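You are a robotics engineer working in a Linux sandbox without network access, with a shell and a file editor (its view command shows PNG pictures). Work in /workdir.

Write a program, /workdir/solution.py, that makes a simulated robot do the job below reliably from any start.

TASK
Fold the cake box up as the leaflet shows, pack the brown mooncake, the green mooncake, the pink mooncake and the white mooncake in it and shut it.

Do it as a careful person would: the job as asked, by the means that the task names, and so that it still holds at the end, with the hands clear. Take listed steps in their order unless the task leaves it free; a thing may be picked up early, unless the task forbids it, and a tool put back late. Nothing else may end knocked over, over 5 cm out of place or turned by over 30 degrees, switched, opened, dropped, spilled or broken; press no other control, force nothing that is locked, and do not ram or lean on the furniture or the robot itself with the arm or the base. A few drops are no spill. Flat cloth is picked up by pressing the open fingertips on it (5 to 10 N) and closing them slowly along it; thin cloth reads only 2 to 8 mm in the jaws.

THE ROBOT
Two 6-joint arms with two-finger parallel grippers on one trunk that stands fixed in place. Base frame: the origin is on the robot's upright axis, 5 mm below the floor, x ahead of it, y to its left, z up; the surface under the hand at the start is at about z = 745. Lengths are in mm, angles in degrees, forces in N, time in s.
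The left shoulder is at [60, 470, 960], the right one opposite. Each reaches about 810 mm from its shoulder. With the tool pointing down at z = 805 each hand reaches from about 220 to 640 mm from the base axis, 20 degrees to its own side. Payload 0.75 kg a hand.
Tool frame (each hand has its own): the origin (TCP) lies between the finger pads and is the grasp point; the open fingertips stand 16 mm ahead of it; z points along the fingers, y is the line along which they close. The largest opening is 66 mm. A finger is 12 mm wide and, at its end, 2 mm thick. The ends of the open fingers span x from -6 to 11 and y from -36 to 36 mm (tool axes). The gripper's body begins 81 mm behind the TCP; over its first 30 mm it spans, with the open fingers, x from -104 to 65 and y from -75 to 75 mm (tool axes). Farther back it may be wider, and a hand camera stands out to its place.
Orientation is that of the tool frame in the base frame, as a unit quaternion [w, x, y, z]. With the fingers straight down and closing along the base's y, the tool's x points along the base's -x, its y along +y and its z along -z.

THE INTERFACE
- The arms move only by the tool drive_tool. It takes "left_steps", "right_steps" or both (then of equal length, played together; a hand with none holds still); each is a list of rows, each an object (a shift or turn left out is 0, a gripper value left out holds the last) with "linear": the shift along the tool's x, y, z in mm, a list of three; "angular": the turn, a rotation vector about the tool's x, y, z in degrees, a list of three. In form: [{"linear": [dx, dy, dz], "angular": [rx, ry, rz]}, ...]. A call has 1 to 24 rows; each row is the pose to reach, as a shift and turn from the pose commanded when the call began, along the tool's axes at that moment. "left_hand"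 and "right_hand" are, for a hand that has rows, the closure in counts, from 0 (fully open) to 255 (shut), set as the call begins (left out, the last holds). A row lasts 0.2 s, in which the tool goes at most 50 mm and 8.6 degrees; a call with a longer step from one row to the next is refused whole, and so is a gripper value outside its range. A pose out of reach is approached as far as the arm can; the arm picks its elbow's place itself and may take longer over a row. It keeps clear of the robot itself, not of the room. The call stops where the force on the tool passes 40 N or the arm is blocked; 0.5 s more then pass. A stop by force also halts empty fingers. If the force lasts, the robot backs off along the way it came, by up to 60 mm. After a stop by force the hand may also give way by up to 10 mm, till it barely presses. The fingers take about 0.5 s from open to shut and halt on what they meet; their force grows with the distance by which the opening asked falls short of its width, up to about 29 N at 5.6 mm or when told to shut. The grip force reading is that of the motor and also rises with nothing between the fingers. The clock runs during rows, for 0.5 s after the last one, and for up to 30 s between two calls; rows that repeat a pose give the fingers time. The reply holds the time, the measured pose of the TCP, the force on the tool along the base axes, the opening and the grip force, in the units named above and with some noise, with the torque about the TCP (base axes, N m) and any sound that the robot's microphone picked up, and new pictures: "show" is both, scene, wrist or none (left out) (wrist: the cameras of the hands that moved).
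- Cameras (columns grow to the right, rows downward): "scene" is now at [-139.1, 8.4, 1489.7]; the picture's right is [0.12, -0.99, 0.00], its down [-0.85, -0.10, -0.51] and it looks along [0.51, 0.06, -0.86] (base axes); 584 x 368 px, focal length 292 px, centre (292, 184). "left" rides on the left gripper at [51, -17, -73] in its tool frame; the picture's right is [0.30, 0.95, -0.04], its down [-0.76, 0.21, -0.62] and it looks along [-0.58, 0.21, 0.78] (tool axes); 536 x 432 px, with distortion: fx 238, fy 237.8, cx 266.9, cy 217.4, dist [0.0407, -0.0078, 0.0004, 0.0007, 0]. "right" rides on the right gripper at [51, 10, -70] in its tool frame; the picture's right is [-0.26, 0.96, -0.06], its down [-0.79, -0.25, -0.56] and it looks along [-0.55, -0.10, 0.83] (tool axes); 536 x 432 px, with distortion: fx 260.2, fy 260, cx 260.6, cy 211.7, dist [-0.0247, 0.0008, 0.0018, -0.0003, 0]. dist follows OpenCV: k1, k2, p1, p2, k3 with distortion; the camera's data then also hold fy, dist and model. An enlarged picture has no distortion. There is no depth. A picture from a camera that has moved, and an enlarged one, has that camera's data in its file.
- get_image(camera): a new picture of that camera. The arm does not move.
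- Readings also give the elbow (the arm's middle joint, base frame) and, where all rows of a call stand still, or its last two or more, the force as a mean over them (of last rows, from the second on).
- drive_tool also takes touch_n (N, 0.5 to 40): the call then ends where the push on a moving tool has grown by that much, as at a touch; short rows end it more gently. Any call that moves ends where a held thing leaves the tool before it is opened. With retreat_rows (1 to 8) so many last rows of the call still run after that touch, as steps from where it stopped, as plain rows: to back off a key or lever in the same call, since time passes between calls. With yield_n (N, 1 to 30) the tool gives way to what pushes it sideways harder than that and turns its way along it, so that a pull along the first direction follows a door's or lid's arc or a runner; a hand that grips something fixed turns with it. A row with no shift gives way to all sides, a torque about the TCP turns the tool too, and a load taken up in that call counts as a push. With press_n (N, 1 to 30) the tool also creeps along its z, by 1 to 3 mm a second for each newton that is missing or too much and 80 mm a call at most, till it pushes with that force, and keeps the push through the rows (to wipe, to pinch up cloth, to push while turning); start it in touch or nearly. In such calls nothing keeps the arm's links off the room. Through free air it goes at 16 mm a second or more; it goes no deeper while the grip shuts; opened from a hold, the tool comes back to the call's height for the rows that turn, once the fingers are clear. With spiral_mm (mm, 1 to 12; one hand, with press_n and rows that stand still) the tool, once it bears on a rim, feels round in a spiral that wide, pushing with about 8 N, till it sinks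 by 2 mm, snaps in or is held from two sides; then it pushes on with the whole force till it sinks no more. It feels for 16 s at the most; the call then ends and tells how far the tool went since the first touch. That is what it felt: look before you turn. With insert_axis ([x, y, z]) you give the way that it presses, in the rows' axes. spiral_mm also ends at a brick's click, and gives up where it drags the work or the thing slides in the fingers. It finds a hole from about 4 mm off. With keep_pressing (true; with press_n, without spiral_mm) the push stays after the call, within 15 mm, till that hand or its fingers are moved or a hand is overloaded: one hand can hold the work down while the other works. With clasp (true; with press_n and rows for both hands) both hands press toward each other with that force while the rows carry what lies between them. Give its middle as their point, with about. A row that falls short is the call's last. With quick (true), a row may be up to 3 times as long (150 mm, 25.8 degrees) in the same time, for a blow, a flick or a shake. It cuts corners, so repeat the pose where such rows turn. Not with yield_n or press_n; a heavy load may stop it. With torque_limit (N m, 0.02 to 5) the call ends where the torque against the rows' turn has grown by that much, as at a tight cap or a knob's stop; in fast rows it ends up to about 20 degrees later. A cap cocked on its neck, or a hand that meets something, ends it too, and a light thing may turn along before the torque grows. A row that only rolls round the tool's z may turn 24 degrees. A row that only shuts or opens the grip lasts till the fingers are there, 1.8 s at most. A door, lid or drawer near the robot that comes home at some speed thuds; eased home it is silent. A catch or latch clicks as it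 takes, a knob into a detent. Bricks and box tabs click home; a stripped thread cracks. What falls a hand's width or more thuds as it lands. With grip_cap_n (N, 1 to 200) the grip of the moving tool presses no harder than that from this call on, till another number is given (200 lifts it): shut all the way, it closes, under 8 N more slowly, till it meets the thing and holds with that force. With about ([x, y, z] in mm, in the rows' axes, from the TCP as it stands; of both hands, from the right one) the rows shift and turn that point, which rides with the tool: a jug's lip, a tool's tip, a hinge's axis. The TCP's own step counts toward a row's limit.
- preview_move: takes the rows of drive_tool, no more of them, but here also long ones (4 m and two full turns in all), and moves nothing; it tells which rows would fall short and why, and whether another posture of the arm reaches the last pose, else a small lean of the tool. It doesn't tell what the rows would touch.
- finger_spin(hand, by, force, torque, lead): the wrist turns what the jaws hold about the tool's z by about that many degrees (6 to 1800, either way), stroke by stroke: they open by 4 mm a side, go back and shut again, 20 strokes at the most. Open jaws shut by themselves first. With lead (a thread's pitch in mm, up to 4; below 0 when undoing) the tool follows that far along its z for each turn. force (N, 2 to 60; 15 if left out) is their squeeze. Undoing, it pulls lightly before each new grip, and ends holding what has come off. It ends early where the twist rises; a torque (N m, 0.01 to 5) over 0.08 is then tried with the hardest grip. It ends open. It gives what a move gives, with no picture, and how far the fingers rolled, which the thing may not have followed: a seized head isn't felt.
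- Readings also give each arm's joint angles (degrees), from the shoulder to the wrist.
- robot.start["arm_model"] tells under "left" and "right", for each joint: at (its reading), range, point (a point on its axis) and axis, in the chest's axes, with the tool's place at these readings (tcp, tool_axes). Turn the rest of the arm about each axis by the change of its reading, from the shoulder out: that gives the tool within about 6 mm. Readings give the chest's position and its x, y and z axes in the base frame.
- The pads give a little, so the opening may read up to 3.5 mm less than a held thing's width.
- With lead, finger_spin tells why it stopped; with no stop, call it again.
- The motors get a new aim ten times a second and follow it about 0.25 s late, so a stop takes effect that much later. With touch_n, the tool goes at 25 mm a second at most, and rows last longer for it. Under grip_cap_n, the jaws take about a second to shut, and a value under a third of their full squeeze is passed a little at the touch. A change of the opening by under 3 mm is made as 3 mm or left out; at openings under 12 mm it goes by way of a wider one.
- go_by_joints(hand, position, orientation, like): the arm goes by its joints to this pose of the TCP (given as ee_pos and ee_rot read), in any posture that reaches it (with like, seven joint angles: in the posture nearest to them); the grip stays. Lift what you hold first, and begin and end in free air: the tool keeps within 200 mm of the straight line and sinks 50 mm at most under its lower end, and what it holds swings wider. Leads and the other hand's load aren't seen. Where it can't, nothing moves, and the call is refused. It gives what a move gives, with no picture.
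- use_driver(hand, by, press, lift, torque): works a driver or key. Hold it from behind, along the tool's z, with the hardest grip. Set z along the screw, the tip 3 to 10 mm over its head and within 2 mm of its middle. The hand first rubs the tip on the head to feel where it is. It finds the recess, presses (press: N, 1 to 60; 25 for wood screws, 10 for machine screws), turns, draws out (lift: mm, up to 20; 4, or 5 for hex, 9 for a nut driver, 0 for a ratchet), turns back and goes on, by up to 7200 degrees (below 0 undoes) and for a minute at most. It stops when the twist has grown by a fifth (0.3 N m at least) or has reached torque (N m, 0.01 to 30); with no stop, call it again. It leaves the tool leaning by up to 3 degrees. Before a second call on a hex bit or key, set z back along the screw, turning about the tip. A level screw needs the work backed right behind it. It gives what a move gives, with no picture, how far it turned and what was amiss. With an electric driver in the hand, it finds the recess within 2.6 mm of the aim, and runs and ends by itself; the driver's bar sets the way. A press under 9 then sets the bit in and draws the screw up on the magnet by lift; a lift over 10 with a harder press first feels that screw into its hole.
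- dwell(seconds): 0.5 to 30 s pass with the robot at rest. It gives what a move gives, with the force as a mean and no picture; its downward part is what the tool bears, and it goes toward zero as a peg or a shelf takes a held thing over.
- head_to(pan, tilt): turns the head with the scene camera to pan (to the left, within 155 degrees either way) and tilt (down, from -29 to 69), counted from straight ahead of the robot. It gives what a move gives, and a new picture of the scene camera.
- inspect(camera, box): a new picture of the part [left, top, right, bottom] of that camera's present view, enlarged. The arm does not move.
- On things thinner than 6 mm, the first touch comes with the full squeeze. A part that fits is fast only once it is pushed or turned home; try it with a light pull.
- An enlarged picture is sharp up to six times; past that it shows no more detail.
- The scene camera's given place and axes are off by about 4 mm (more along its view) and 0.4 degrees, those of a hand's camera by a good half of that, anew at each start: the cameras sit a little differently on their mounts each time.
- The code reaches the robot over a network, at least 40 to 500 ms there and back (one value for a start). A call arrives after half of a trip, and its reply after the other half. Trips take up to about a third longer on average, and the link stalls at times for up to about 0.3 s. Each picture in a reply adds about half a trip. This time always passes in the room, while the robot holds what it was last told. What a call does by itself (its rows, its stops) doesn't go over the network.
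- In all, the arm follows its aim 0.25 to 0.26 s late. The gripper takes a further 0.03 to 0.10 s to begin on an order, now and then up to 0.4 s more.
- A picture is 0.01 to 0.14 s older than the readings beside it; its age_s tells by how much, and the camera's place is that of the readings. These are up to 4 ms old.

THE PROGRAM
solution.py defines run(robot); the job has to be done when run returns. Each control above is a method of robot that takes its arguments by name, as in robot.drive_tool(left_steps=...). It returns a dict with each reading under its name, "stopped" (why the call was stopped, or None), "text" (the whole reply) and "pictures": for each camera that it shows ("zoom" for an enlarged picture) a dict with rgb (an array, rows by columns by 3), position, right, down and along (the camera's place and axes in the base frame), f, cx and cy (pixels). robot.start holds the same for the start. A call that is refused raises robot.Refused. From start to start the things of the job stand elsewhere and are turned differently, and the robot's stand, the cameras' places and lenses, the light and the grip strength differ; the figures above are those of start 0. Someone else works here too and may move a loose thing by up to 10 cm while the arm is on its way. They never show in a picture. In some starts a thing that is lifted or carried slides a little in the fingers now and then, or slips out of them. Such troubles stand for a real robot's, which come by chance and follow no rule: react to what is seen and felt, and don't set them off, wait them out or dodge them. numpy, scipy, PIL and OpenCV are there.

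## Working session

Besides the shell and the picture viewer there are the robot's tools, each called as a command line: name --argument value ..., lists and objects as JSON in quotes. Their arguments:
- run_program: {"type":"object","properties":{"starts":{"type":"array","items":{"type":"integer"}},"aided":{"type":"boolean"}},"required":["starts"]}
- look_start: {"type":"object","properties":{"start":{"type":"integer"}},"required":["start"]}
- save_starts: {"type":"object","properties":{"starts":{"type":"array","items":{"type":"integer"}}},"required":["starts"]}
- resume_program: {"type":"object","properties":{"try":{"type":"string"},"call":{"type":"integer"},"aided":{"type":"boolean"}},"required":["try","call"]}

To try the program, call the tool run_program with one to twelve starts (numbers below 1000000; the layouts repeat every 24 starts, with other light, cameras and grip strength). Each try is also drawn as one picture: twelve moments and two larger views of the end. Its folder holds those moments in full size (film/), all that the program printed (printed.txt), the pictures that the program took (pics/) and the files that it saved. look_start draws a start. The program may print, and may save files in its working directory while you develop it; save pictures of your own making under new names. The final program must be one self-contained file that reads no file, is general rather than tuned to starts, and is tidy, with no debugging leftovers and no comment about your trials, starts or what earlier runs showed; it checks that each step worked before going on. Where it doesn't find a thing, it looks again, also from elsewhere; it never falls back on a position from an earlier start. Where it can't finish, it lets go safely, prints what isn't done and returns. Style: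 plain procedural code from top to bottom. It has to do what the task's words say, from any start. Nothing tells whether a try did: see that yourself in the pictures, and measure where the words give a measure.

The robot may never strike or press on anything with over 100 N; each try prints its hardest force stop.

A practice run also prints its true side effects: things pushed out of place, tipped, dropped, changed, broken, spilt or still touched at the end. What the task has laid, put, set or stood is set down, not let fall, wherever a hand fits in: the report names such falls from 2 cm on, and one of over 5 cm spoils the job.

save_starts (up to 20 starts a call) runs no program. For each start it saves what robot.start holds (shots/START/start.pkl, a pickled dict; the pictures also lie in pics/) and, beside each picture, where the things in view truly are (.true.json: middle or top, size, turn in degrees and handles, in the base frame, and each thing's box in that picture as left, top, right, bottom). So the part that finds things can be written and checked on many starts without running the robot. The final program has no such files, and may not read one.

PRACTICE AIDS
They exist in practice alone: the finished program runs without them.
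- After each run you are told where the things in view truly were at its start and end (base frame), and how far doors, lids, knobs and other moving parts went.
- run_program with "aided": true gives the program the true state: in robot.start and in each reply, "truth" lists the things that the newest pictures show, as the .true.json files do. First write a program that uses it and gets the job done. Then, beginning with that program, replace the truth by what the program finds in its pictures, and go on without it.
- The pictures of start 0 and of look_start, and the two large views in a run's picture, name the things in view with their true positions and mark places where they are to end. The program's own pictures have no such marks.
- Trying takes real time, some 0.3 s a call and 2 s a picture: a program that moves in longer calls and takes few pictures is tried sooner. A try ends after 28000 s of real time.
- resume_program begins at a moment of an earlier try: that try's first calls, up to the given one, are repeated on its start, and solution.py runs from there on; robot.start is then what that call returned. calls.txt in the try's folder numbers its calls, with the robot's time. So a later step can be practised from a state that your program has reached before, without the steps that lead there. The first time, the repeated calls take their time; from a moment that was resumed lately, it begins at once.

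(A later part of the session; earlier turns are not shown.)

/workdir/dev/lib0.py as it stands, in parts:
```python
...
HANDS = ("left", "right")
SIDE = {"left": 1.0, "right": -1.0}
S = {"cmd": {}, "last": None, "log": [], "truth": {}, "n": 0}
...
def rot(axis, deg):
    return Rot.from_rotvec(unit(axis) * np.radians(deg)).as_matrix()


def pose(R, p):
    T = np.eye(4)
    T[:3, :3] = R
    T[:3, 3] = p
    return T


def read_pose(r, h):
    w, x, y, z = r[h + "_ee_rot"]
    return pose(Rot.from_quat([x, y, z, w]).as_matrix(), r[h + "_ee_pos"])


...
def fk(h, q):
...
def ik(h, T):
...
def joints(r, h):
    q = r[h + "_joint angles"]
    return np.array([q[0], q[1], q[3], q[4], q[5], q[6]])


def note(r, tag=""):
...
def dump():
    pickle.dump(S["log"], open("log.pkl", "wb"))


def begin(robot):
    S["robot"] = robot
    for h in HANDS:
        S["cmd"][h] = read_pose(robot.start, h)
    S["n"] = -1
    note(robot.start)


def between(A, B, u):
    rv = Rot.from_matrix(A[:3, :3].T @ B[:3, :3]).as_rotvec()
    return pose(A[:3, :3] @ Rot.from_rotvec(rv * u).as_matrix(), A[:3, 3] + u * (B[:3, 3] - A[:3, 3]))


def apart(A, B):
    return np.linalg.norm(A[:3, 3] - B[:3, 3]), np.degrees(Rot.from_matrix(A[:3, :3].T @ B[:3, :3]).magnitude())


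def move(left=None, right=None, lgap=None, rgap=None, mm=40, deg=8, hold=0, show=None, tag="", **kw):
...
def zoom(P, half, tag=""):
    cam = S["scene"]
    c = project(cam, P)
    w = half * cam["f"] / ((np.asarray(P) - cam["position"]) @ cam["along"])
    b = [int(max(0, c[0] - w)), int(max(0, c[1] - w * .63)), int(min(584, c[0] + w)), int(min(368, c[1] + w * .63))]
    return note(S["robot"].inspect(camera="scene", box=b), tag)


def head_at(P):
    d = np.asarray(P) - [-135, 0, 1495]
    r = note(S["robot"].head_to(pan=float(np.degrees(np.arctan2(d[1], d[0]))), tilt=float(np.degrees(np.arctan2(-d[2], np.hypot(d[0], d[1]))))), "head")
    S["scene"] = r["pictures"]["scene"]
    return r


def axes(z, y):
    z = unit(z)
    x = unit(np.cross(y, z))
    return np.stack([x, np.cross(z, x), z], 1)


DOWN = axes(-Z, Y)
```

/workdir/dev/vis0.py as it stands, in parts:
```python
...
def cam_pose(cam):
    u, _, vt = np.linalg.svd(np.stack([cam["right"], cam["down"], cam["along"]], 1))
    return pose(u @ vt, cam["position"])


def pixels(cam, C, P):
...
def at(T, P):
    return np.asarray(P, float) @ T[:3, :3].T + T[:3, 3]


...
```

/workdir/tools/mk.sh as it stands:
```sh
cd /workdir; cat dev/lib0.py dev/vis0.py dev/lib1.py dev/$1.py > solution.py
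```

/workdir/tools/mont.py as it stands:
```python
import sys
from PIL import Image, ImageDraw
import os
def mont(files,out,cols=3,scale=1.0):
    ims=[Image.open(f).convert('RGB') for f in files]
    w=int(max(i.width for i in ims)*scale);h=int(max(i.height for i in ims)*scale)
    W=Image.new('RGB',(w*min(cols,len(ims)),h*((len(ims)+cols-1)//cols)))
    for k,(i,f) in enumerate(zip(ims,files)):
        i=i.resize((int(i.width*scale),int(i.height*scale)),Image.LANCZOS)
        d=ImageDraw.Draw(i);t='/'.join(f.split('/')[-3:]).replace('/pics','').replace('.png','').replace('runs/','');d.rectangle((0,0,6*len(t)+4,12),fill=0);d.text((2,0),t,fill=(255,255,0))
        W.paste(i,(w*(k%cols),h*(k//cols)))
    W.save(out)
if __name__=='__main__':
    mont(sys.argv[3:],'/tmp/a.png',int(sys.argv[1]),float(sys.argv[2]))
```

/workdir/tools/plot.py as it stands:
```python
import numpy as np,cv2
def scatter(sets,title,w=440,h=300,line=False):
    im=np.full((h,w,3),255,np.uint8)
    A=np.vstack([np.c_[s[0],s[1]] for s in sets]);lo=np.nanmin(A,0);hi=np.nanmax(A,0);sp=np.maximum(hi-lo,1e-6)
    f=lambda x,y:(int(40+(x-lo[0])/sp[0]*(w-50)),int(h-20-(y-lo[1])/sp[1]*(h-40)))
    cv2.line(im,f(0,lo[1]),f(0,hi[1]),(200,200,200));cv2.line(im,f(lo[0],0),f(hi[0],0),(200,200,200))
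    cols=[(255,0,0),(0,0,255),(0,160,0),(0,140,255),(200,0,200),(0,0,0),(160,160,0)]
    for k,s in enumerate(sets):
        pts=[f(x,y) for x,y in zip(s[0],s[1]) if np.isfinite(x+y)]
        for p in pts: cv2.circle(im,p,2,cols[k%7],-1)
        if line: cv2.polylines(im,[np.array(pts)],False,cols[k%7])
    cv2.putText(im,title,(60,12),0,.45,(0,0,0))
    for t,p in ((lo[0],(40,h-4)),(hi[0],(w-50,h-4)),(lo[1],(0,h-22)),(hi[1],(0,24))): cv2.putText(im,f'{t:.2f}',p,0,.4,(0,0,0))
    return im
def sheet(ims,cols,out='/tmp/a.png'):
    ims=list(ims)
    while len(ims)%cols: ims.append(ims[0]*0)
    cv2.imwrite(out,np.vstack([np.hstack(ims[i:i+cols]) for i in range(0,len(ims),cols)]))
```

run_program --starts '[12]' --aided true

```text
start 12: the program ran to its end; ended at 109 s after 106 calls; force stops 0; side effects: none; picture: runs/012_start12/film.png
truly, at the start (base frame, mm): cake box middle [416.0, 22.0, 751.0], turned 14.0 degrees; brown mooncake middle [438.0, -201.0, 764.0], turned 20.0 degrees; cake box inside top [416.0, 24.0, 752.0], turned 14.0 degrees; green mooncake middle [343.0, -290.0, 764.0], turned -156.0 degrees; pink mooncake middle [315.0, -201.0, 764.0], turned 108.0 degrees; white mooncake middle [564.0, -297.0, 764.0], turned 137.0 degrees; cake box left side middle [308.0, -5.0, 751.0], turned to 0.0 degrees (shut 90.0, open 0.0); cake box left back ear middle [283.0, 94.0, 751.0], turned to 0.0 degrees (shut 90.0, open 0.0); cake box back wall middle [391.0, 121.0, 751.0], turned to -0.0 degrees (shut 90.0, open 0.0); cake box left front ear middle [333.0, -105.0, 751.0], turned to -0.0 degrees (shut 90.0, open 0.0); cake box front wall middle [441.0, -77.0, 751.0], turned to -0.0 degrees (shut 90.0, open 0.0); cake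 box wall top middle [449.0, -105.0, 751.0], turned to -0.0 degrees (shut 90.0, open 0.0); cake box right side middle [525.0, 50.0, 751.0], turned to -0.0 degrees (shut 90.0, open 0.0); cake box inner wall middle [455.0, -132.0, 751.0], turned to -0.0 degrees (shut 90.0, open 0.0); cake box left lid wing middle [268.0, 194.0, 751.0], turned to 0.0 degrees (shut 90.0, open 0.0); cake box right back ear middle [500.0, 148.0, 751.0], turned to 0.0 degrees (shut 90.0, open 0.0)
truly, at the end (base frame, mm): cake box middle [416.0, 22.0, 751.0], turned 14.0 degrees; brown mooncake middle [438.0, -201.0, 764.0], turned 20.0 degrees; cake box inside top [416.0, 24.0, 752.0], turned 14.0 degrees; green mooncake middle [343.0, -290.0, 764.0], turned -156.0 degrees; pink mooncake middle [315.0, -201.0, 764.0], turned 108.0 degrees; white mooncake middle [564.0, -297.0, 764.0], turned 137.0 degrees; cake box lid middle [368.0, 216.0, 751.0], turned to -0.0 degrees (shut 90.0, open 0.0); cake box right lid wing middle [465.0, 243.0, 751.0], turned to 0.0 degrees (shut 90.0, open 0.0); cake box inner wall middle [455.0, -132.0, 751.0], turned to -0.0 degrees (shut 90.0, open 0.0); cake box back wall middle [391.0, 121.0, 751.0], turned to -0.0 degrees (shut 90.0, open 0.0); cake box right back ear middle [500.0, 148.0, 751.0], turned to 0.0 degrees (shut 90.0, open 0.0); cake box wall top middle [449.0, -105.0, 751.0], turned to -0.0 degrees (shut 90.0, open 0.0); cake box lid flap middle [345.0, 305.0, 751.0], turned to 0.0 degrees (shut 90.0, open 0.0); cake box front wall middle [441.0, -77.0, 751.0], turned to -0.0 degrees (shut 90.0, open 0.0); cake box left front ear middle [333.0, -105.0, 751.0], turned to -0.0 degrees (shut 90.0, open 0.0); cake box left lid wing middle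 [268.0, 194.0, 751.0], turned to 0.0 degrees (shut 90.0, open 0.0)
truly, parts that move: cake box left side turns from 90 (shut) to 0 (open) degrees: 0 at the start, 0 to 0 on the way, 0 at the end; cake box left back ear turns from 90 (shut) to 0 (open) degrees: 0 at the start, 0 to 0 on the way, 0 at the end; cake box back wall turns from 90 (shut) to 0 (open) degrees: -0 at the start, -0 to -0 on the way, -0 at the end; cake box left front ear turns from 90 (shut) to 0 (open) degrees: -0 at the start, -0 to -0 on the way, -0 at the end; cake box front wall turns from 90 (shut) to 0 (open) degrees: -0 at the start, -0 to -0 on the way, -0 at the end; cake box wall top turns from 90 (shut) to 0 (open) degrees: -0 at the start, -0 to -0 on the way, -0 at the end; cake box right side turns from 90 (shut) to 0 (open) degrees: -0 at the start, -0 to -0 on the way, -0 at the end; cake box inner wall turns from 90 (shut) to 0 (open) degrees: -0 at the start, -0 to -0 on the way, -0 at the end
```

```bash
cd /workdir && cat > /tmp/d.py <<'EOF'
import sys,pickle
sys.path[:0]=['/workdir/tools']
from plot import *
exec(open('/workdir/dev/lib0.py').read())
L=pickle.load(open(f'/workdir/runs/012_start12/log.pkl','rb'))[2:]
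ims=[]
for j in range(6):
    ims.append(scatter([(np.arange(len(L)),[joints(e['r'],h)[j]-ik(h,e['cmd'][h])[0][j] for e in L]) for h in HANDS],f'j{j}',w=700,h=260,line=True))
sheet(ims,2)
EOF
python3 /tmp/d.py
```

```text
(no output)
```

View /tmp/a.png

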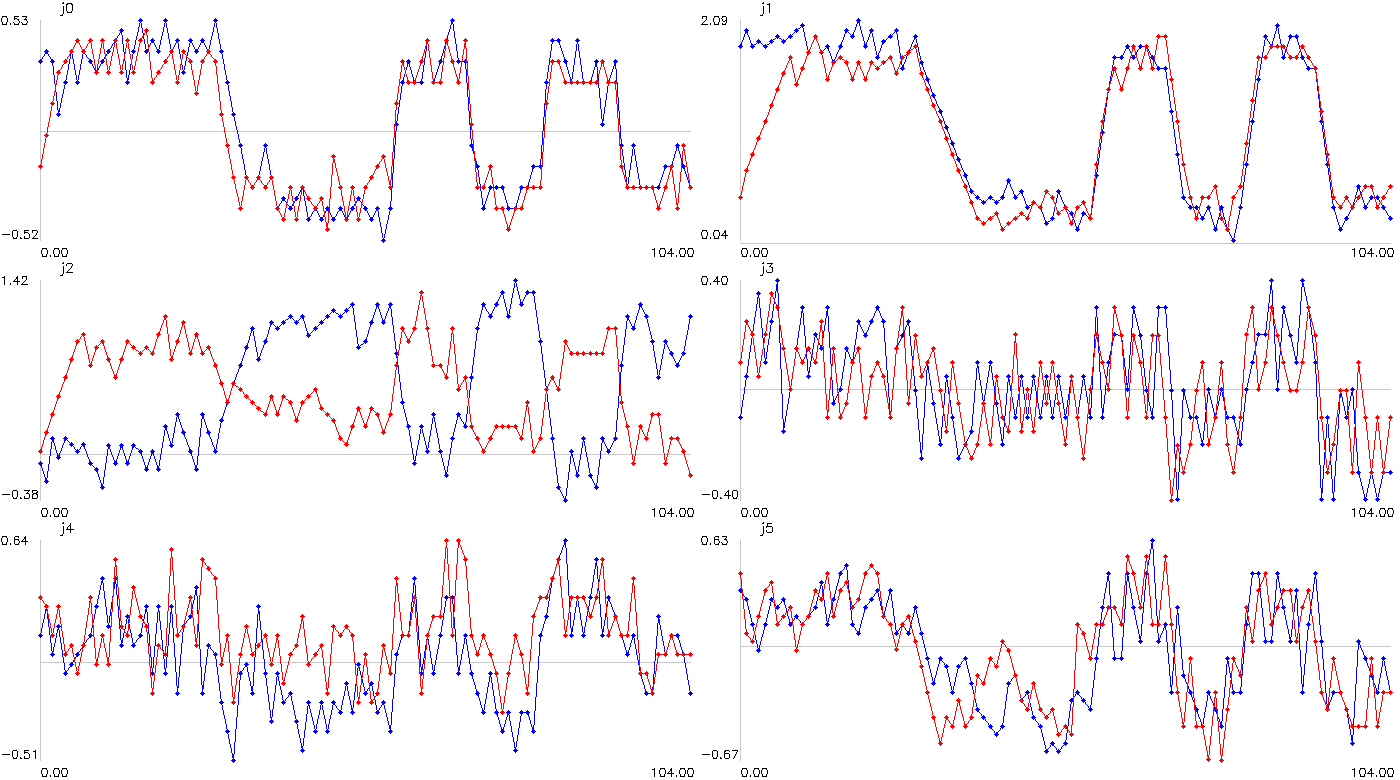

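```bash
cd /workdir && cat > /tmp/d.py <<'EOF'
import sys,pickle
sys.path[:0]=['/workdir/tools']
from plot import *
exec(open('/workdir/dev/lib0.py').read())
L=pickle.load(open(f'/workdir/runs/012_start12/log.pkl','rb'))[2:]
ims=[];E={}
for h in HANDS:
    q=joints(L[0]['r'],h);E[h]=[]
    lo=np.array([-.33,.35,.1,-.1,-.05,-.25]);hi=np.array([.33,1.8,1.0,.1,.2,.25])
    for e in L:
        c=ik(h,e['cmd'][h])[0]
        q=np.clip(q,c+lo,c+hi)
        M=fk(h,q)[0];T=read_pose(e['r'],h)
        Rw=rot(Z,-SIDE[h]*q[0])
        E[h].append(np.r_[(T[:3,3]-M[:3,3])@Rw,np.degrees(Rot.from_matrix(T[:3,:3]@M[:3,:3].T).as_rotvec())@Rw])
for j in (0,3,1,4,2,5):
    ims.append(scatter([(np.arange(len(L)),np.array(E[h])[:,j]) for h in HANDS],'rad tan z rrad rtan rz'.split()[j],w=700,h=260,line=True))
sheet(ims,2)
EOF
python3 /tmp/d.py
```

```text
(no output)
```

View /tmp/a.png

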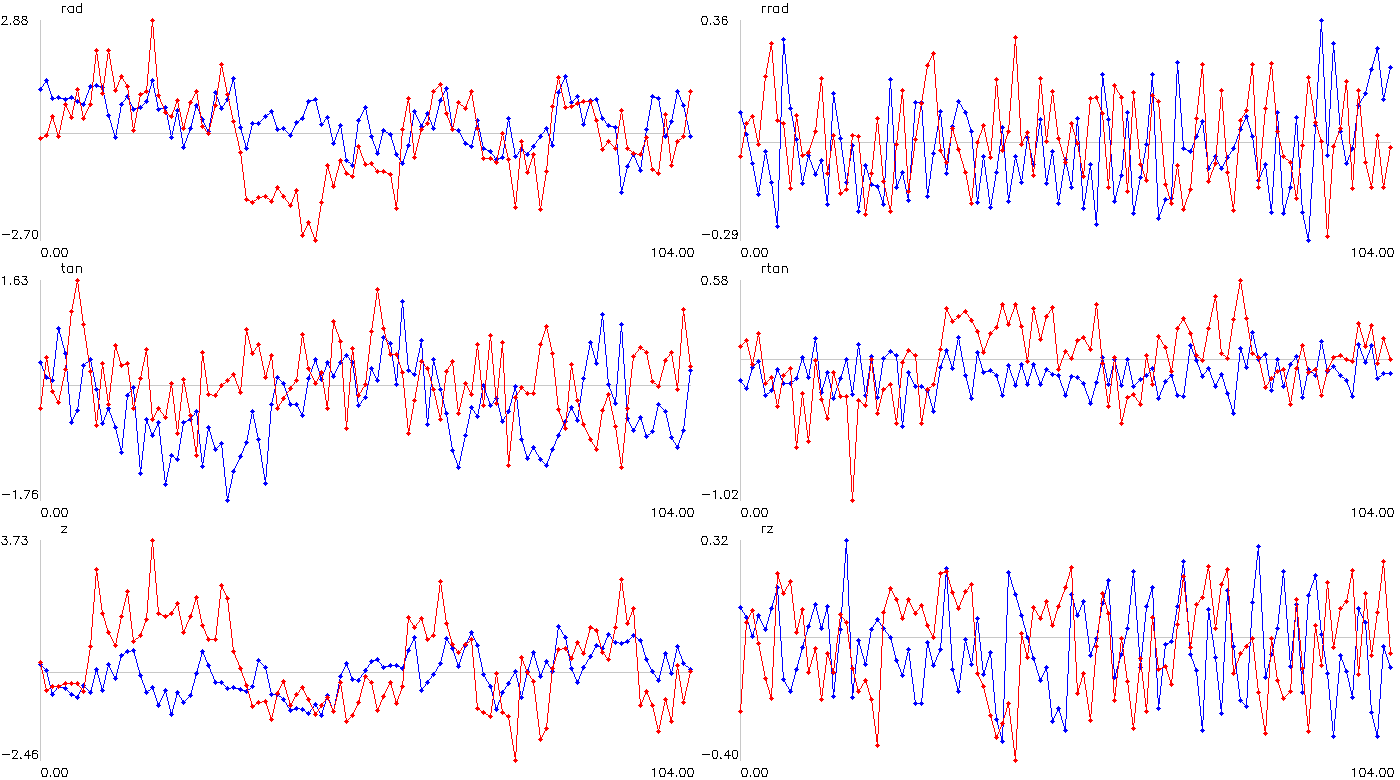

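```bash
cd /workdir && cat > dev/lib1.py <<'EOF'

TIP = pose(np.eye(3), [2.5, 0, 16])
OFFS = {416: ([-0.72, -0.14, 0.02, 1.65, 0.66, 3.93], [-0.23, -0.36, 0.03, 0.82, 0.44, 1.11], (416.3, 22.2, 752.2), 14.15),
        433: ([0.51, 0.34, -0.38, -1.91, 0.54, 0.38], [0.75, 0.18, -0.14, -1.66, -0.21, -4.45], (433.4, 75.6, 743.8), 19.97)}
OFF = {}
KP = np.array([43, 265, 227, 78, 37, 10.4])
SHORT = {'left side': 'LS', 'right side': 'RS', 'left front ear': 'LF', 'right front ear': 'RF', 'left back ear': 'LB', 'right back ear': 'RB', 'front wall': 'FW', 'wall top': 'WT',
         'inner wall': 'IW', 'back wall': 'BW', 'lid': 'LID', 'left lid wing': 'LW', 'right lid wing': 'RW', 'lid flap': 'FL'}


def tool(az, tilt, roll):
    return rot(Z, az) @ rot(Y, -tilt) @ DOWN @ rot(Z, roll)


def quat(R):
    x, y, z, w = Rot.from_matrix(R).as_quat()
    return [w, x, y, z]


def read_q(h):
    r = S['last']
    q = joints(r, h)
    return ik(h, pose(between(read_pose(r, h), fk(h, q)[0], .5)[:3, :3], r[h + '_ee_pos']))[0]


def tip(h):
    return fk(h, read_q(h) + OFF[h])[0] @ TIP


def band(h, q):
    T, el, wr = fk(h, q)
    u = rot(Z, -SIDE[h] * q[0])[:, 0]
    e, f, t = (el - [60, 470 * SIDE[h], 0]) @ u, (wr - el) @ u, (T[:3, 3] - wr) @ u
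    return (np.array([-.31, -.05 + .0013 * e + .0007 * f, .08, -.1, -.05 + .0015 * t, -.28]),
            np.array([.31, .2 + .005 * e + .0026 * f + .001 * t, .62 + .0013 * f, .1, .18 + .0015 * t, .22]))


def jac(h, q):
    p = (fk(h, q)[0] @ TIP)[:3, 3]
    return np.stack([((fk(h, q + e * .01)[0] @ TIP)[:3, 3] - p) / np.radians(.01) / 1000 for e in np.eye(6)], 1)


def load(h):
    q = read_q(h)
    e = q - ik(h, S['cmd'][h])[0]
    return e - np.clip(e, *band(h, q))


def felt(h):
    q = read_q(h)
    w = np.array([.15, 2.5, 1.5, .3, .15, 1])
    return np.linalg.lstsq(jac(h, q).T / w[:, None], np.radians(load(h)) * KP / w, rcond=None)[0]


def sync(h, lift=0):
    T = read_pose(S['last'], h)
    T[2, 3] += lift
    r = S['robot'].go_by_joints(hand=h, position=T[:3, 3].tolist(), orientation=quat(T[:3, :3]))
    S['cmd'][h] = T
    note(r, 'sync')


def setup(robot, key=None):
    begin(robot)
    l, r, c, yaw = OFFS[key or int(S['truth']['cake box']['centre'][0])]
    OFF.update(left=np.array(l), right=np.array(r))
    S['B'] = pose(rot(Z, yaw), c)
    for h in HANDS:
        sync(h, 10)


def boxpose():
    b = S['truth']['cake box']
    return pose(rot(Z, b['yaw']), [b['centre'][0], b['centre'][1], S['B'][2, 3]])


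def report(tag):
    r = S['last']
    b = S['truth']['cake box']
    s = f"{S['n']:3d} {tag:8s} " + ' '.join(f"{v}{S['truth'][k]['now']:.0f}" + ('' if S['truth'][k]['n'] == S['n'] else '?') for k, v in SHORT.items() if k in S['truth'] and abs(S['truth'][k]['now']) > .5)
    f = lambda v, n=1: ','.join(f'{x:.{n}f}' for x in v)
    s += f" | box {f(at(np.linalg.inv(S['B']), b['centre']), 0)} y{b['yaw']:.0f} t{b['tilt']}"
    for h in HANDS:
        p = at(np.linalg.inv(S['B']), tip(h)[:3, 3])
        if p[2] < 200 and h in S.get('moved', HANDS):
            s += f" | {h[0]} {f(p)} e {f((tip(h)[:3, 3] - S['want'][h][:3, 3]) @ S['B'][:3, :3])} g{r[h + '_finger_gap']:.0f}/{r[h + '_grip_force']:.0f} F {f(felt(h) @ S['B'][:3, :3])}"
    snd = [l for l in r['text'].split('\n') if 'sound' in l or 'heard' in l]
    print(s, *snd)


def go(left=None, right=None, tag='', joint=False, look=False, mm=30, deg=6, keep=0, push={}, **kw):
    ways = {h: [S['B'] @ T for T in (w if isinstance(w, list) else [w])] for h, w in (("left", left), ("right", right)) if w is not None}
    S.setdefault('want', {})
    S['moved'] = list(ways) + [h for h in HANDS if kw.get(h[0] + 'gap') is not None]
    n = max([len(w) for w in ways.values()] + [0])
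    ways = {h: [tip(h)] + w + [w[-1]] * (n - len(w)) for h, w in ways.items()}
    qs = {h: [] for h in ways}
    toq = lambda h, T: ik(h, T @ np.linalg.inv(TIP))[0] - OFF[h]
    for i in range(n):
        k = 1
        for h, w in ways.items():
            d, a = apart(w[i], w[i + 1])
            if joint:
                a = max(a, np.abs(toq(h, w[i]) - toq(h, w[i + 1])).max())
            k = max(k, int(np.ceil(d / mm)), int(np.ceil(a / deg)))
        for h, w in ways.items():
            for j in range(k):
                u = (j + 1) / k
                qs[h].append(toq(h, w[i]) * (1 - u) + toq(h, w[i + 1]) * u if joint else toq(h, between(w[i], w[i + 1], u)))
    a = {}
    for h in ways:
        S['want'][h] = ways[h][-1]
        for T in ways[h][1:]:
            q, d = ik(h, T @ np.linalg.inv(TIP))
            if d > 600 or abs(q[5]) > 172 or abs(q[3]) > 172 or q[4] > 124:
                print('  LIMIT', h, q, d)
                break
        q0 = read_q(h)
        lo, hi = band(h, q0)
        s = np.clip((hi - (q0 - ik(h, S['cmd'][h])[0])) / (hi - lo), 0, 1)
        extra = load(h) * keep
        a[h] = []
        for q in qs[h]:
            s = np.clip(s + (q - q0) / .15, 0, 1)
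            q0 = q
            lo, hi = band(h, q)
            ff = np.degrees(jac(h, q).T @ S['B'][:3, :3] @ push[h] / KP) if h in push else 0
            a[h].append(fk(h, q - (hi + s * (lo - hi)) - extra + ff)[0])
    r = move(tag=tag, **a, mm=48, deg=8.4, **kw)
    if r['stopped']:
        for h in a:
            sync(h, 3)
    if look:
        zoom(at(S['B'], S.get('eye', [0, 0, 20])), S.get('wide', 230))
    if tag:
        report(tag)
    return r


def P(R, x, y, z, fy=0):
    return pose(R, np.array([x, y, z]) - fy * R[:, 1])
EOF
cat > dev/e7.py <<'EOF'

def run(robot):
    setup(robot)
    head_at([400,0,800])
    R0=tool(-90,0,0)
    def Q(th,z,g,x=-76): return P(rot(Y,th)@R0,x,0,z,g/2)
    go(left=Q(-1.5,100,66),joint=True,tag='up')
    S['eye']=[-80,0,20];S['wide']=180
    for t0,top,dg,sq in ((-1.6,30,3,56),(-1.6,45,5,58)):
        S['B']=boxpose()
        go(left=Q(t0,12,66),lgap=66,tag='low')
        go(left=Q(t0,5,66),mm=3,tag='low',keep=.7)
        go(left=Q(t0,-1,66),mm=2,tag='touch',keep=.7)
        F={'left':[0,0,-8]}
        go(left=Q(t0,-2,66),mm=2,tag='press',push=F,show='wrist')
        go(lgap=sq,tag=f'close',show='wrist')
        go(left=[Q(th,-1,62) for th in np.arange(t0+dg,15,dg)],tag=f'roll',show='wrist',push=F)
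        go(left=[Q(th,-1,62) for th in np.arange(15,top,dg)],tag=f'roll',show='wrist',push=F)
        go(left=Q(top,-1,45),lgap=45,tag=f'close',show='wrist',push=F)
        go(left=Q(top,5,66),lgap=66,tag=f'open',hold=2,show='wrist')
        go(left=Q(top,80,66),tag=f'up',hold=2,look=True)
        go(left=Q(0,80,66),tag=f'up',show='wrist')
    note(robot.dwell(seconds=10));report('wait')
    dump()
EOF
sh tools/mk.sh e7
```

```text
(no output)
```

run_program --starts '[13]' --aided true

```text
start 13: the program ran to its end; ended at 51 s after 29 calls; force stops 0; side effects: none; picture: runs/013_start13/film.png
truly, at the start (base frame, mm): cake box middle [433.0, 76.0, 742.0], turned 20.0 degrees; brown mooncake middle [263.0, -230.0, 755.0], turned 6.0 degrees; cake box inside top [433.0, 77.0, 744.0], turned 20.0 degrees; green mooncake middle [437.0, -328.0, 755.0], turned -60.0 degrees; pink mooncake middle [557.0, -183.0, 755.0], turned 54.0 degrees; white mooncake middle [360.0, -149.0, 755.0], turned 117.0 degrees; cake box left side middle [328.0, 37.0, 742.0], turned to -0.0 degrees (shut 90.0, open 0.0); cake box left back ear middle [293.0, 133.0, 742.0], turned to 0.0 degrees (shut 90.0, open 0.0); cake box left front ear middle [363.0, -59.0, 742.0], turned to -0.0 degrees (shut 90.0, open 0.0); cake box back wall middle [398.0, 172.0, 742.0], turned to -0.0 degrees (shut 90.0, open 0.0); cake box left lid wing middle [269.0, 231.0, 742.0], turned to 0.0 degrees (shut 90.0, open 0.0); cake box front wall middle [468.0, -21.0, 742.0], turned to -0.0 degrees (shut 90.0, open 0.0); cake box wall top middle [478.0, -48.0, 742.0], turned to -0.0 degrees (shut 90.0, open 0.0); cake box lid middle [365.0, 263.0, 742.0], turned to 0.0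 degrees (shut 90.0, open 0.0); cake box inner wall middle [488.0, -74.0, 742.0], turned to -0.0 degrees (shut 90.0, open 0.0); cake box right side middle [539.0, 114.0, 742.0], turned to -0.0 degrees (shut 90.0, open 0.0)
truly, at the end (base frame, mm): cake box middle [443.0, 67.0, 742.0], turned 20.0 degrees; brown mooncake middle [263.0, -230.0, 755.0], turned 6.0 degrees; cake box inside top [442.0, 69.0, 744.0], turned 20.0 degrees; green mooncake middle [437.0, -328.0, 755.0], turned -60.0 degrees; pink mooncake middle [557.0, -183.0, 755.0], turned 54.0 degrees; white mooncake middle [360.0, -149.0, 755.0], turned 117.0 degrees; cake box left side middle [337.0, 29.0, 743.0], turned to 1.7 degrees (shut 90.0, open 0.0); cake box left back ear middle [303.0, 125.0, 743.0], turned to 0.1 degrees (shut 90.0, open 0.0); cake box left front ear middle [372.0, -67.0, 743.0], turned to 0.1 degrees (shut 90.0, open 0.0); cake box back wall middle [408.0, 164.0, 742.0], turned to -0.0 degrees (shut 90.0, open 0.0); cake box front wall middle [478.0, -29.0, 742.0], turned to 0.1 degrees (shut 90.0, open 0.0); cake box wall top middle [487.0, -56.0, 742.0], turned to -0.0 degrees (shut 90.0, open 0.0); cake box inner wall middle [497.0, -83.0, 742.0], turned to -0.0 degrees (shut 90.0, open 0.0); cake box left lid wing middle [278.0, 223.0, 742.0], turned to 0.0 degrees (shut 90.0, open 0.0); cake box right side middle [548.0, 106.0, 742.0], turned to 0.0 degrees (shut 90.0, open 0.0); cake box lid middle [375.0, 255.0, 742.0], turned to 0.0 degrees (shut 90.0, open 0.0)
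truly, parts that move: cake box left side turns from 90 (shut) to 0 (open) degrees: -0 at the start, -0 to 17.6 on the way, 1.7 at the end; cake box left back ear turns from 90 (shut) to 0 (open) degrees: 0 at the start, 0 to 0.1 on the way, 0.1 at the end; cake box left front ear turns from 90 (shut) to 0 (open) degrees: -0 at the start, -0 to 0.1 on the way, 0.1 at the end; cake box back wall turns from 90 (shut) to 0 (open) degrees: -0 at the start, -0 to -0 on the way, -0 at the end; cake box left lid wing turns from 90 (shut) to 0 (open) degrees: 0 at the start, 0 to 0 on the way, 0 at the end; cake box front wall turns from 90 (shut) to 0 (open) degrees: -0 at the start, -0 to 0.1 on the way, 0.1 at the end; cake box wall top turns from 90 (shut) to 0 (open) degrees: -0 at the start, -0 to -0 on the way, -0 at the end; cake box lid turns from 90 (shut) to 0 (open) degrees: 0 at the start, 0 to 0 on the way, 0 at the end
  4 up        | box -0,1,-2 y20 t0 | l -109.5,1.1,99.1 e -0.5,1.1,-0.0 g66/0 F -0.1,0.2,0.7
  5 low       | box 0,0,-2 y20 t0 | l -108.9,-0.2,11.3 e 0.1,-0.2,0.3 g66/0 F -0.3,1.4,3.9
  6 low       | box 0,0,-2 y20 t0 | l -109.1,0.3,2.6 e -0.1,0.3,-1.5 g66/0 F -0.2,0.7,2.4
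  7 touch     | box 0,0,-2 y20 t0 | l -109.3,0.7,-1.2 e -0.3,0.7,0.7 g66/0 F -0.3,1.3,2.5
  8 press     | box 0,0,-2 y20 t0 | l -109.2,0.6,-1.3 e -0.2,0.6,1.7 g66/0 F -0.2,1.2,9.4
  9 close     | box -0,-1,-2 y20 t0 | l -107.6,0.4,-1.2 e 1.4,0.4,1.8 g61/12 F -0.3,1.8,11.0
 10 roll      | box -0,-1,-2 y20 t0 | l -105.8,0.2,6.2 e 0.4,0.2,-0.0 g55/0 F -0.2,-0.1,1.3
 11 roll      | box -0,-1,-2 y20 t0 | l -103.3,0.5,12.6 e 0.3,0.5,-0.5 g55/0 F -0.0,-0.4,2.1
 12 close     | box -2,-2,-2 y20 t0 | l -100.7,0.5,11.1 e -5.2,0.5,0.8 g43/0 F -0.7,-0.3,4.2
 13 open      | box 4,-5,-2 y20 t0 | l -107.8,-2.2,23.1 e -3.2,-2.2,1.6 g66/0 F 0.2,-1.2,-0.3
 15 up        | box 4,-5,-2 y20 t0 | l -105.9,-1.4,98.2 e -1.3,-1.4,1.7 g66/0 F -0.2,-0.6,-0.8
 16 up        | box 4,-5,-2 y20 t0 | l -111.7,-2.6,79.9 e -2.7,-2.6,-0.1 g66/0 F -0.2,0.6,3.2
 17 low       | box 0,0,-2 y20 t0 | l -108.5,-1.2,11.9 e 0.5,-1.2,0.8 g66/0 F -0.2,1.3,4.7
 18 low       | box 0,0,-2 y20 t0 | l -108.6,0.0,2.4 e 0.4,0.0,-1.7 g66/0 F 0.0,0.5,3.3
 19 touch     | box 0,0,-2 y20 t0 | l -108.9,-0.1,-1.0 e 0.1,-0.1,0.9 g66/0 F -0.0,0.2,2.4
 20 press     | box 0,0,-2 y20 t0 | l -108.8,-0.1,-1.2 e 0.2,-0.1,1.7 g66/0 F -0.1,0.7,6.4
 21 close     | box -1,-1,-2 y20 t0 | l -107.8,-0.5,-1.5 e 1.2,-0.5,1.4 g61/7 F -0.2,1.2,7.7
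 22 roll     LS18 | box -1,-1,-2 y20 t0 | l -106.5,-0.2,6.5 e -0.3,-0.2,0.4 g61/5 F -0.3,-0.1,0.9
 23 roll     LS2 | box -1,-2,-2 y20 t0 | l -98.2,-1.1,18.5 e 1.5,-1.1,-0.4 g57/0 F -0.5,1.7,2.7
 24 close    LS2 | box -0,-4,-2 y20 t0 | l -93.7,-2.7,15.7 e -1.8,-2.7,0.8 g43/0 F -0.7,0.5,4.1
 25 open     LS2 | box 3,-7,-2 y20 t0 | l -98.4,-3.3,30.9 e 0.9,-3.3,2.6 g66/0 F -0.2,1.1,1.8
 27 up       LS2 | box 3,-7,-2 y20 t0 | l -94.6,-0.7,106.3 e 4.7,-0.7,3.0 g66/0 F -0.2,1.0,-2.6
 28 up       LS2 | box 3,-7,-2 y20 t0 | l -112.0,-2.2,81.2 e -3.0,-2.2,1.2 g66/0 F -0.1,0.6,2.8
 29 wait     LS2 | box 3,-7,-2 y20 t0 | l -111.7,-2.2,80.7 e -2.7,-2.2,0.7 g66/0 F -0.1,0.3,2.1
```

```bash
cd /workdir && python3 - <<'EOF'
s=open('dev/lib1.py').read()
s=s.replace("""            ff = np.degrees(jac(h, q).T @ S['B'][:3, :3] @ push[h] / KP) if h in push else 0
            a[h].append(fk(h, q - (hi + s * (lo - hi)) - extra + ff)[0])""","""            ff = np.degrees(jac(h, q).T @ S['B'][:3, :3] @ push[h] / KP) if h in push else 0
            a[h].append(fk(h, q - (hi + np.clip(s + ff / .3, 0, 1) * (lo - hi)) - extra + ff)[0])""")
open('dev/lib1.py','w').write(s)
EOF
cat > dev/e7.py <<'EOF'

def best_roll(h,R,p):
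    c=[R,R@rot(Z,180)]
    return min(c,key=lambda R:abs(ik(h,S['B']@pose(R,p))[0][5]))

def pinch(h,hinge,out,L,t0,top,dg,cap,Fz=6,pre=False):
    S['B']=boxpose()
    hinge=np.array([*hinge,0.]);out=np.array([*out,0.]);ax=np.cross(out,Z)
    R0=best_roll(h,axes(-Z,out),hinge)
    I=hinge+out*(L+3-66)
    def Q(th,z,g):
        M=rot(ax,th)
        return pose(M@R0,I+Z*z+M@out*g/2)
    T=np.linalg.inv(S['B'])@tip(h);T[2,3]=max(T[2,3],80)
    g=h[0]+'gap'
    G=lambda T,**kw:go(**{h:T},**kw)
    G(T,grip_cap_n=200,**{g:66})
    G(Q(t0,80,66),joint=True)
    G(Q(t0,6,66),mm=15)
    G(Q(t0,3,66),mm=2,tag='low')
    F={h:[0,0,-Fz]}
    G(Q(t0,-1,66),mm=2,tag='press',push=F)
    go(**{g:40},tag=f'close',grip_cap_n=cap,hold=3,show='wrist')
    gp=S['last'][h+'_finger_gap']
    T=np.linalg.inv(S['B'])@tip(h);I=T[:3,3]-out*gp/2;I[2]=0
    G([Q(th,-1,gp) for th in np.arange(t0+dg,top,dg)],tag=f'roll',show='wrist',push=F)
    G(Q(top,5,66),**{g:66},tag=f'open',hold=2,grip_cap_n=200)
    G(Q(top,60,66),tag=f'up',show='wrist')

def run(robot):
    setup(robot)
    head_at([400,100,800])
    pinch('left',(-86.5,0),(-1,0),51.5,-1.8,32,4,5)
    pinch('left',(-82.1,215),(-1,0),43.2,-1.8,40,4,3)
    pinch('left',(82.1,215),(1,0),43.2,-1.8,32,4,7)
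    pinch('left',(0,271),(0,1),42,-2.1,32,2,4)
    note(robot.dwell(seconds=10));go(left=P(DOWN,0,150,250),show='both',joint=True,tag='wait')
    dump()
EOF
sh tools/mk.sh e7
```

```text
(no output)
```

run_program --starts '[13]' --aided true

```text
start 13: the program ran to its end; ended at 91 s after 41 calls; force stops 0; side effects: none; picture: runs/014_start13/film.png
truly, at the start (base frame, mm): cake box middle [433.0, 76.0, 742.0], turned 20.0 degrees; brown mooncake middle [263.0, -230.0, 755.0], turned 6.0 degrees; cake box inside top [433.0, 77.0, 744.0], turned 20.0 degrees; green mooncake middle [437.0, -328.0, 755.0], turned -60.0 degrees; pink mooncake middle [557.0, -183.0, 755.0], turned 54.0 degrees; white mooncake middle [360.0, -149.0, 755.0], turned 117.0 degrees; cake box left side middle [328.0, 37.0, 742.0], turned to -0.0 degrees (shut 90.0, open 0.0); cake box left back ear middle [293.0, 133.0, 742.0], turned to 0.0 degrees (shut 90.0, open 0.0); cake box left front ear middle [363.0, -59.0, 742.0], turned to -0.0 degrees (shut 90.0, open 0.0); cake box back wall middle [398.0, 172.0, 742.0], turned to -0.0 degrees (shut 90.0, open 0.0); cake box left lid wing middle [269.0, 231.0, 742.0], turned to 0.0 degrees (shut 90.0, open 0.0); cake box front wall middle [468.0, -21.0, 742.0], turned to -0.0 degrees (shut 90.0, open 0.0); cake box wall top middle [478.0, -48.0, 742.0], turned to -0.0 degrees (shut 90.0, open 0.0); cake box lid middle [365.0, 263.0, 742.0], turned to 0.0 degrees (shut 90.0, open 0.0); cake box inner wall middle [488.0, -74.0, 742.0], turned to -0.0 degrees (shut 90.0, open 0.0); cake box right side middle [539.0, 114.0, 742.0], turned to -0.0 degrees (shut 90.0, open 0.0)
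truly, at the end (base frame, mm): cake box middle [431.0, 74.0, 742.0], turned 20.0 degrees; brown mooncake middle [263.0, -230.0, 755.0], turned 6.0 degrees; cake box inside top [430.0, 76.0, 744.0], turned 20.0 degrees; green mooncake middle [437.0, -328.0, 755.0], turned -60.0 degrees; pink mooncake middle [557.0, -183.0, 755.0], turned 54.0 degrees; white mooncake middle [360.0, -149.0, 755.0], turned 117.0 degrees; cake box back wall middle [396.0, 170.0, 742.0], turned to -0.0 degrees (shut 90.0, open 0.0); cake box lid middle [362.0, 261.0, 742.0], turned to 0.0 degrees (shut 90.0, open 0.0); cake box right lid wing middle [457.0, 299.0, 742.0], turned to 0.1 degrees (shut 90.0, open 0.0); cake box left lid wing middle [266.0, 230.0, 743.0], turned to 1.0 degrees (shut 90.0, open 0.0); cake box right back ear middle [501.0, 208.0, 742.0], turned to 0.0 degrees (shut 90.0, open 0.0); cake box left back ear middle [291.0, 131.0, 742.0], turned to 0.0 degrees (shut 90.0, open 0.0); cake box lid flap middle [331.0, 348.0, 742.0], turned to 0.4 degrees (shut 90.0, open 0.0); cake box right side middle [536.0, 113.0, 742.0], turned to 0.0 degrees (shut 90.0, open 0.0); cake box left side middle [326.0, 36.0, 742.0], turned to 0.0 degrees (shut 90.0, open 0.0); cake box front wall middle [466.0, -22.0, 742.0], turned to 0.0 degrees (shut 90.0, open 0.0)
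truly, parts that move: cake box left side turns from 90 (shut) to 0 (open) degrees: -0 at the start, -0 to 0.1 on the way, 0 at the end; cake box left back ear turns from 90 (shut) to 0 (open) degrees: 0 at the start, 0 to 0 on the way, 0 at the end; cake box left front ear turns from 90 (shut) to 0 (open) degrees: -0 at the start, -0 to -0 on the way, 0 at the end; cake box back wall turns from 90 (shut) to 0 (open) degrees: -0 at the start, -0 to -0 on the way, -0 at the end; cake box left lid wing turns from 90 (shut) to 0 (open) degrees: 0 at the start, 0 to 1 on the way, 1 at the end; cake box front wall turns from 90 (shut) to 0 (open) degrees: -0 at the start, -0 to -0 on the way, 0 at the end; cake box wall top turns from 90 (shut) to 0 (open) degrees: -0 at the start, -0 to -0 on the way, 0 at the end; cake box lid turns from 90 (shut) to 0 (open) degrees: 0 at the start, 0 to 0 on the way, 0 at the end
  7 low       | box 0,0,-2 y20 t0 | l -107.9,-0.1,2.5 e 0.1,-0.1,0.6 g66/0 F -0.1,0.3,0.4
  8 press     | box 0,0,-2 y20 t0 | l -107.5,0.6,-1.3 e 0.5,0.6,0.8 g66/0 F -0.2,0.8,7.4
  9 close     | box -0,-1,-2 y20 t0 | l -106.1,0.4,-1.2 e 1.8,0.4,0.8 g63/6 F -0.1,0.4,7.1
 10 roll      | box -4,0,-2 y20 t0 | l -96.8,2.4,10.4 e 5.1,2.1,-4.4 g40/0 F 0.1,-0.4,0.8
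 11 open      | box -2,-2,-2 y20 t0 | l -102.1,-0.4,24.6 e 0.6,-0.8,2.1 g66/0 F -0.1,0.3,-1.3
 12 up        | box -2,-2,-2 y20 t0 | l -100.0,0.4,79.4 e 2.7,0.0,1.9 g66/0 F 0.3,-1.3,-2.5
 16 low       | box 0,0,-2 y20 t0 | l -94.3,213.0,1.6 e 1.0,-2.0,-0.3 g66/0 F -0.1,0.3,5.4
 17 press     | box 0,0,-2 y20 t0 | l -94.6,214.4,-1.7 e 0.7,-0.6,0.3 g66/0 F -0.2,0.4,8.4
 18 close     | box 0,0,-2 y20 t0 | l -93.1,214.1,-1.6 e 2.2,-0.9,0.4 g62/2 F -0.0,0.1,8.2
 19 roll     LW1 | box -3,1,-2 y20 t0 | l -83.1,215.5,12.8 e 3.4,1.3,-5.3 g41/0 F 0.0,0.0,-0.8
 20 open     LW1 | box -3,1,-2 y20 t0 | l -87.6,214.7,26.6 e -0.1,0.6,0.4 g66/0 F -0.4,0.8,-1.7
 21 up       LW1 | box -3,1,-2 y20 t0 | l -86.0,214.9,81.3 e 1.6,0.8,0.1 g66/0 F 0.1,-0.4,-1.7
 25 low      LW1 | box 0,0,-2 y20 t0 | l 96.2,213.8,2.4 e 1.0,-1.2,0.4 g66/0 F -0.7,0.7,5.1
 26 press    LW1 | box 0,0,-2 y20 t0 | l 94.9,215.8,-2.1 e -0.4,0.8,-0.1 g66/1 F -0.6,0.5,7.2
 27 close    LW1 | box 1,-0,-2 y20 t0 | l 94.1,215.8,-2.5 e -1.2,0.8,-0.5 g63/7 F -0.6,0.5,6.8
 28 roll     LW1 | box 4,-0,-2 y19 t0 | l 86.3,214.7,10.5 e -3.4,-1.0,-4.4 g41/0 F -1.5,1.3,-5.6
 29 open     LW1 | box 1,-0,-2 y20 t0 | l 91.3,214.4,24.5 e 0.8,-1.3,2.0 g66/0 F -0.2,0.4,-3.9
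 30 up       LW1 | box 1,-0,-2 y20 t0 | l 91.9,215.7,79.1 e 1.4,-0.0,1.6 g66/0 F 0.4,0.1,-1.3
 34 low      LW1 | box 0,0,-2 y20 t0 | l 1.2,281.5,2.2 e 1.2,-1.5,0.4 g66/0 F -0.0,-0.0,2.6
 35 press    LW1 | box 0,0,-2 y20 t0 | l 0.0,282.7,-2.2 e 0.0,-0.2,0.0 g66/0 F 0.4,-0.5,4.5
 36 close    LW1 | box 0,0,-2 y20 t0 | l -0.0,282.1,-2.2 e -0.0,-0.9,0.0 g64/3 F -0.1,0.0,6.5
 37 roll     LW1 | box 0,6,-2 y20 t0 | l -1.3,277.6,10.6 e -1.2,0.3,-5.2 g39/0 F 0.1,0.4,-2.0
 38 open     LW1 | box 1,-0,-2 y20 t0 | l 1.3,278.2,22.2 e 1.4,-0.1,-0.3 g66/0 F 0.2,0.1,-0.8
 39 up       LW1 | box 1,-0,-2 y20 t0 | l -0.3,278.8,76.5 e -0.3,0.6,-1.0 g66/0 F 0.2,0.4,-4.0
 41 wait     LW1 | box 1,-0,-2 y20 t0
```

```bash
cd /workdir && ls runs/013_start13/pics | grep png | tr '\n' ' '; cat runs/013_start13/calls.txt | cut -c1-100 | sed -n 18,26p; python3 tools/mont.py 3 0.9 runs/013_start13/pics/0{10,11,12}*_left.png $(ls runs/013_start13/pics/*_left.png | tail -6 | head -3)
```

```text
000_left.png 000_right.png 000_scene.png 003_scene.png 009_left.png 010_left.png 012_left.png 013_left.png 014_left.png 015_left.png 018_zoom.png 019_left.png 024_left.png 025_left.png 026_left.png 027_left.png 029_left.png 030_left.png 032_zoom.png 033_left.png 18 27.0 s drive_tool
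19 28.2 s drive_tool
20 29.0 s drive_tool
21 30.5 s drive_tool
22 31.7 s drive_tool
23 33.5 s drive_tool
24 34.9 s drive_tool
25 36.1 s drive_tool
26 37.7 s drive_toolTraceback (most recent call last):
  File "/workdir/tools/mont.py", line 14, in <module>
    mont(sys.argv[3:],'/tmp/a.png',int(sys.argv[1]),float(sys.argv[2]))
    ~~~~^^^^^^^^^^^^^^^^^^^^^^^^^^^^^^^^^^^^^^^^^^^^^^^^^^^^^^^^^^^^^^^
  File "/workdir/tools/mont.py", line 5, in mont
    ims=[Image.open(f).convert('RGB') for f in files]
         ~~~~~~~~~~^^^
    fp = builtins.open(filename, "rb")
FileNotFoundError: [Errno 2] No such file or directory: 'runs/013_start13/pics/011*_left.png'
```

View /tmp/a.png

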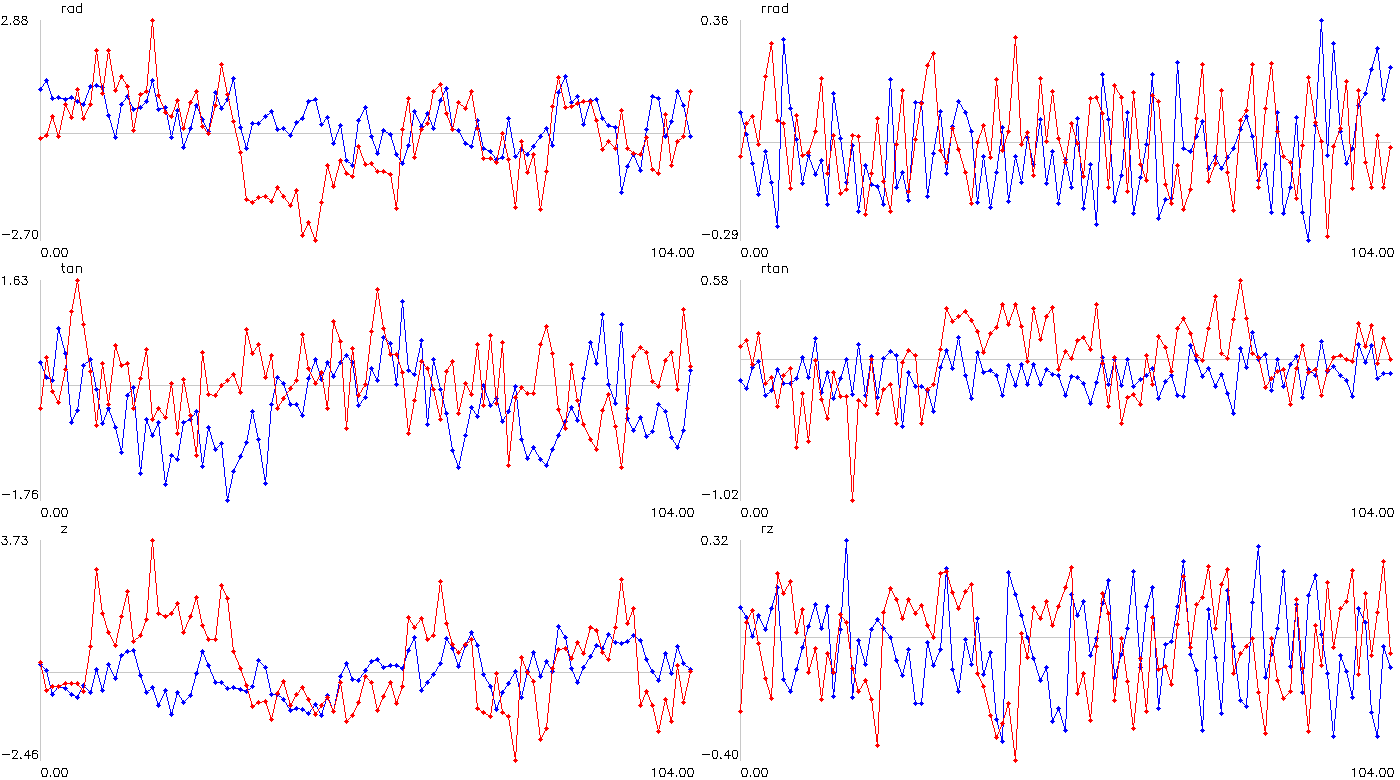

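```bash
cd /workdir && cat >> dev/lib1.py <<'EOF'


def peek(h, p, half, tag='peek'):
    cam = S['robot'].start['pictures'].get(h) or S['cam' + h]
    M = S.setdefault('M' + h, np.linalg.inv(read_pose(S['robot'].start, h)) @ cam_pose(cam))
    C = tip(h) @ np.linalg.inv(TIP) @ M
    W = at(S['B'], p)
    c = pixels(cam, C, W)
    w = max(45, half * cam['f'] / ((W - C[:3, 3]) @ C[:3, 2]))
    c = np.clip(c, [w, w * .8], [536 - w, 432 - w * .8])
    return note(S['robot'].inspect(camera=h, box=[int(v) for v in (c[0] - w, c[1] - w * .8, c[0] + w, c[1] + w * .8)]), tag)
EOF
cat > dev/e7.py <<'EOF'

def best_roll(h,R,p):
    c=[R,R@rot(Z,180)]
    return min(c,key=lambda R:abs(ik(h,S['B']@pose(R,p))[0][5]))

def pinch(h,hinge,out,L,t0,top,dg,sq,Fz=6,pre=False):
    S['B']=boxpose()
    hinge=np.array([*hinge,0.]);out=np.array([*out,0.]);ax=np.cross(out,Z)
    R0=best_roll(h,axes(-Z,out),hinge)
    I=hinge+out*(L+3-66)
    def Q(th,z,g):
        M=rot(ax,th)
        return pose(M@R0,I+Z*z+M@out*g/2)
    T=np.linalg.inv(S['B'])@tip(h);T[2,3]=max(T[2,3],80)
    g=h[0]+'gap'
    G=lambda T,**kw:go(**{h:T},**kw)
    G(T,grip_cap_n=200,**{g:66})
    G(Q(t0,80,66),joint=True)
    G(Q(t0,6,66),mm=15)
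    G(Q(t0,3,66),mm=2,tag='low')
    F={h:[0,0,-Fz]}
    G(Q(t0,-1,66),mm=2,tag='press',push=F)
    E=hinge+out*(L-15)+Z*8
    peek('right',E,30)
    go(**{g:sq},tag=f'close',show='wrist')
    peek('right',E,30)
    gp=S['last'][h+'_finger_gap']
    T=np.linalg.inv(S['B'])@tip(h);I=T[:3,3]-out*gp/2;I[2]=0
    for th in np.arange(t0+dg,top,dg):
        G(Q(th,-1,gp),tag=f'roll{th:.0f}',push=F,deg=2)
        peek('right',E,30)
    G(Q(top,5,66),**{g:66},tag=f'open',hold=2,grip_cap_n=200)
    G(Q(top,60,66),tag=f'up',show='wrist')

def run(robot):
    setup(robot)
    head_at([400,100,800])
    go(right=P(tool(85,38,0),-115,-110,100),joint=True)
    go(right=P(tool(85,38,0),-115,-110,15),show='both')
    pinch('left',(-86.5,0),(-1,0),51.5,-2.2,30,5,58)
    dump()
EOF
sh tools/mk.sh e7
```

```text
(no output)
```

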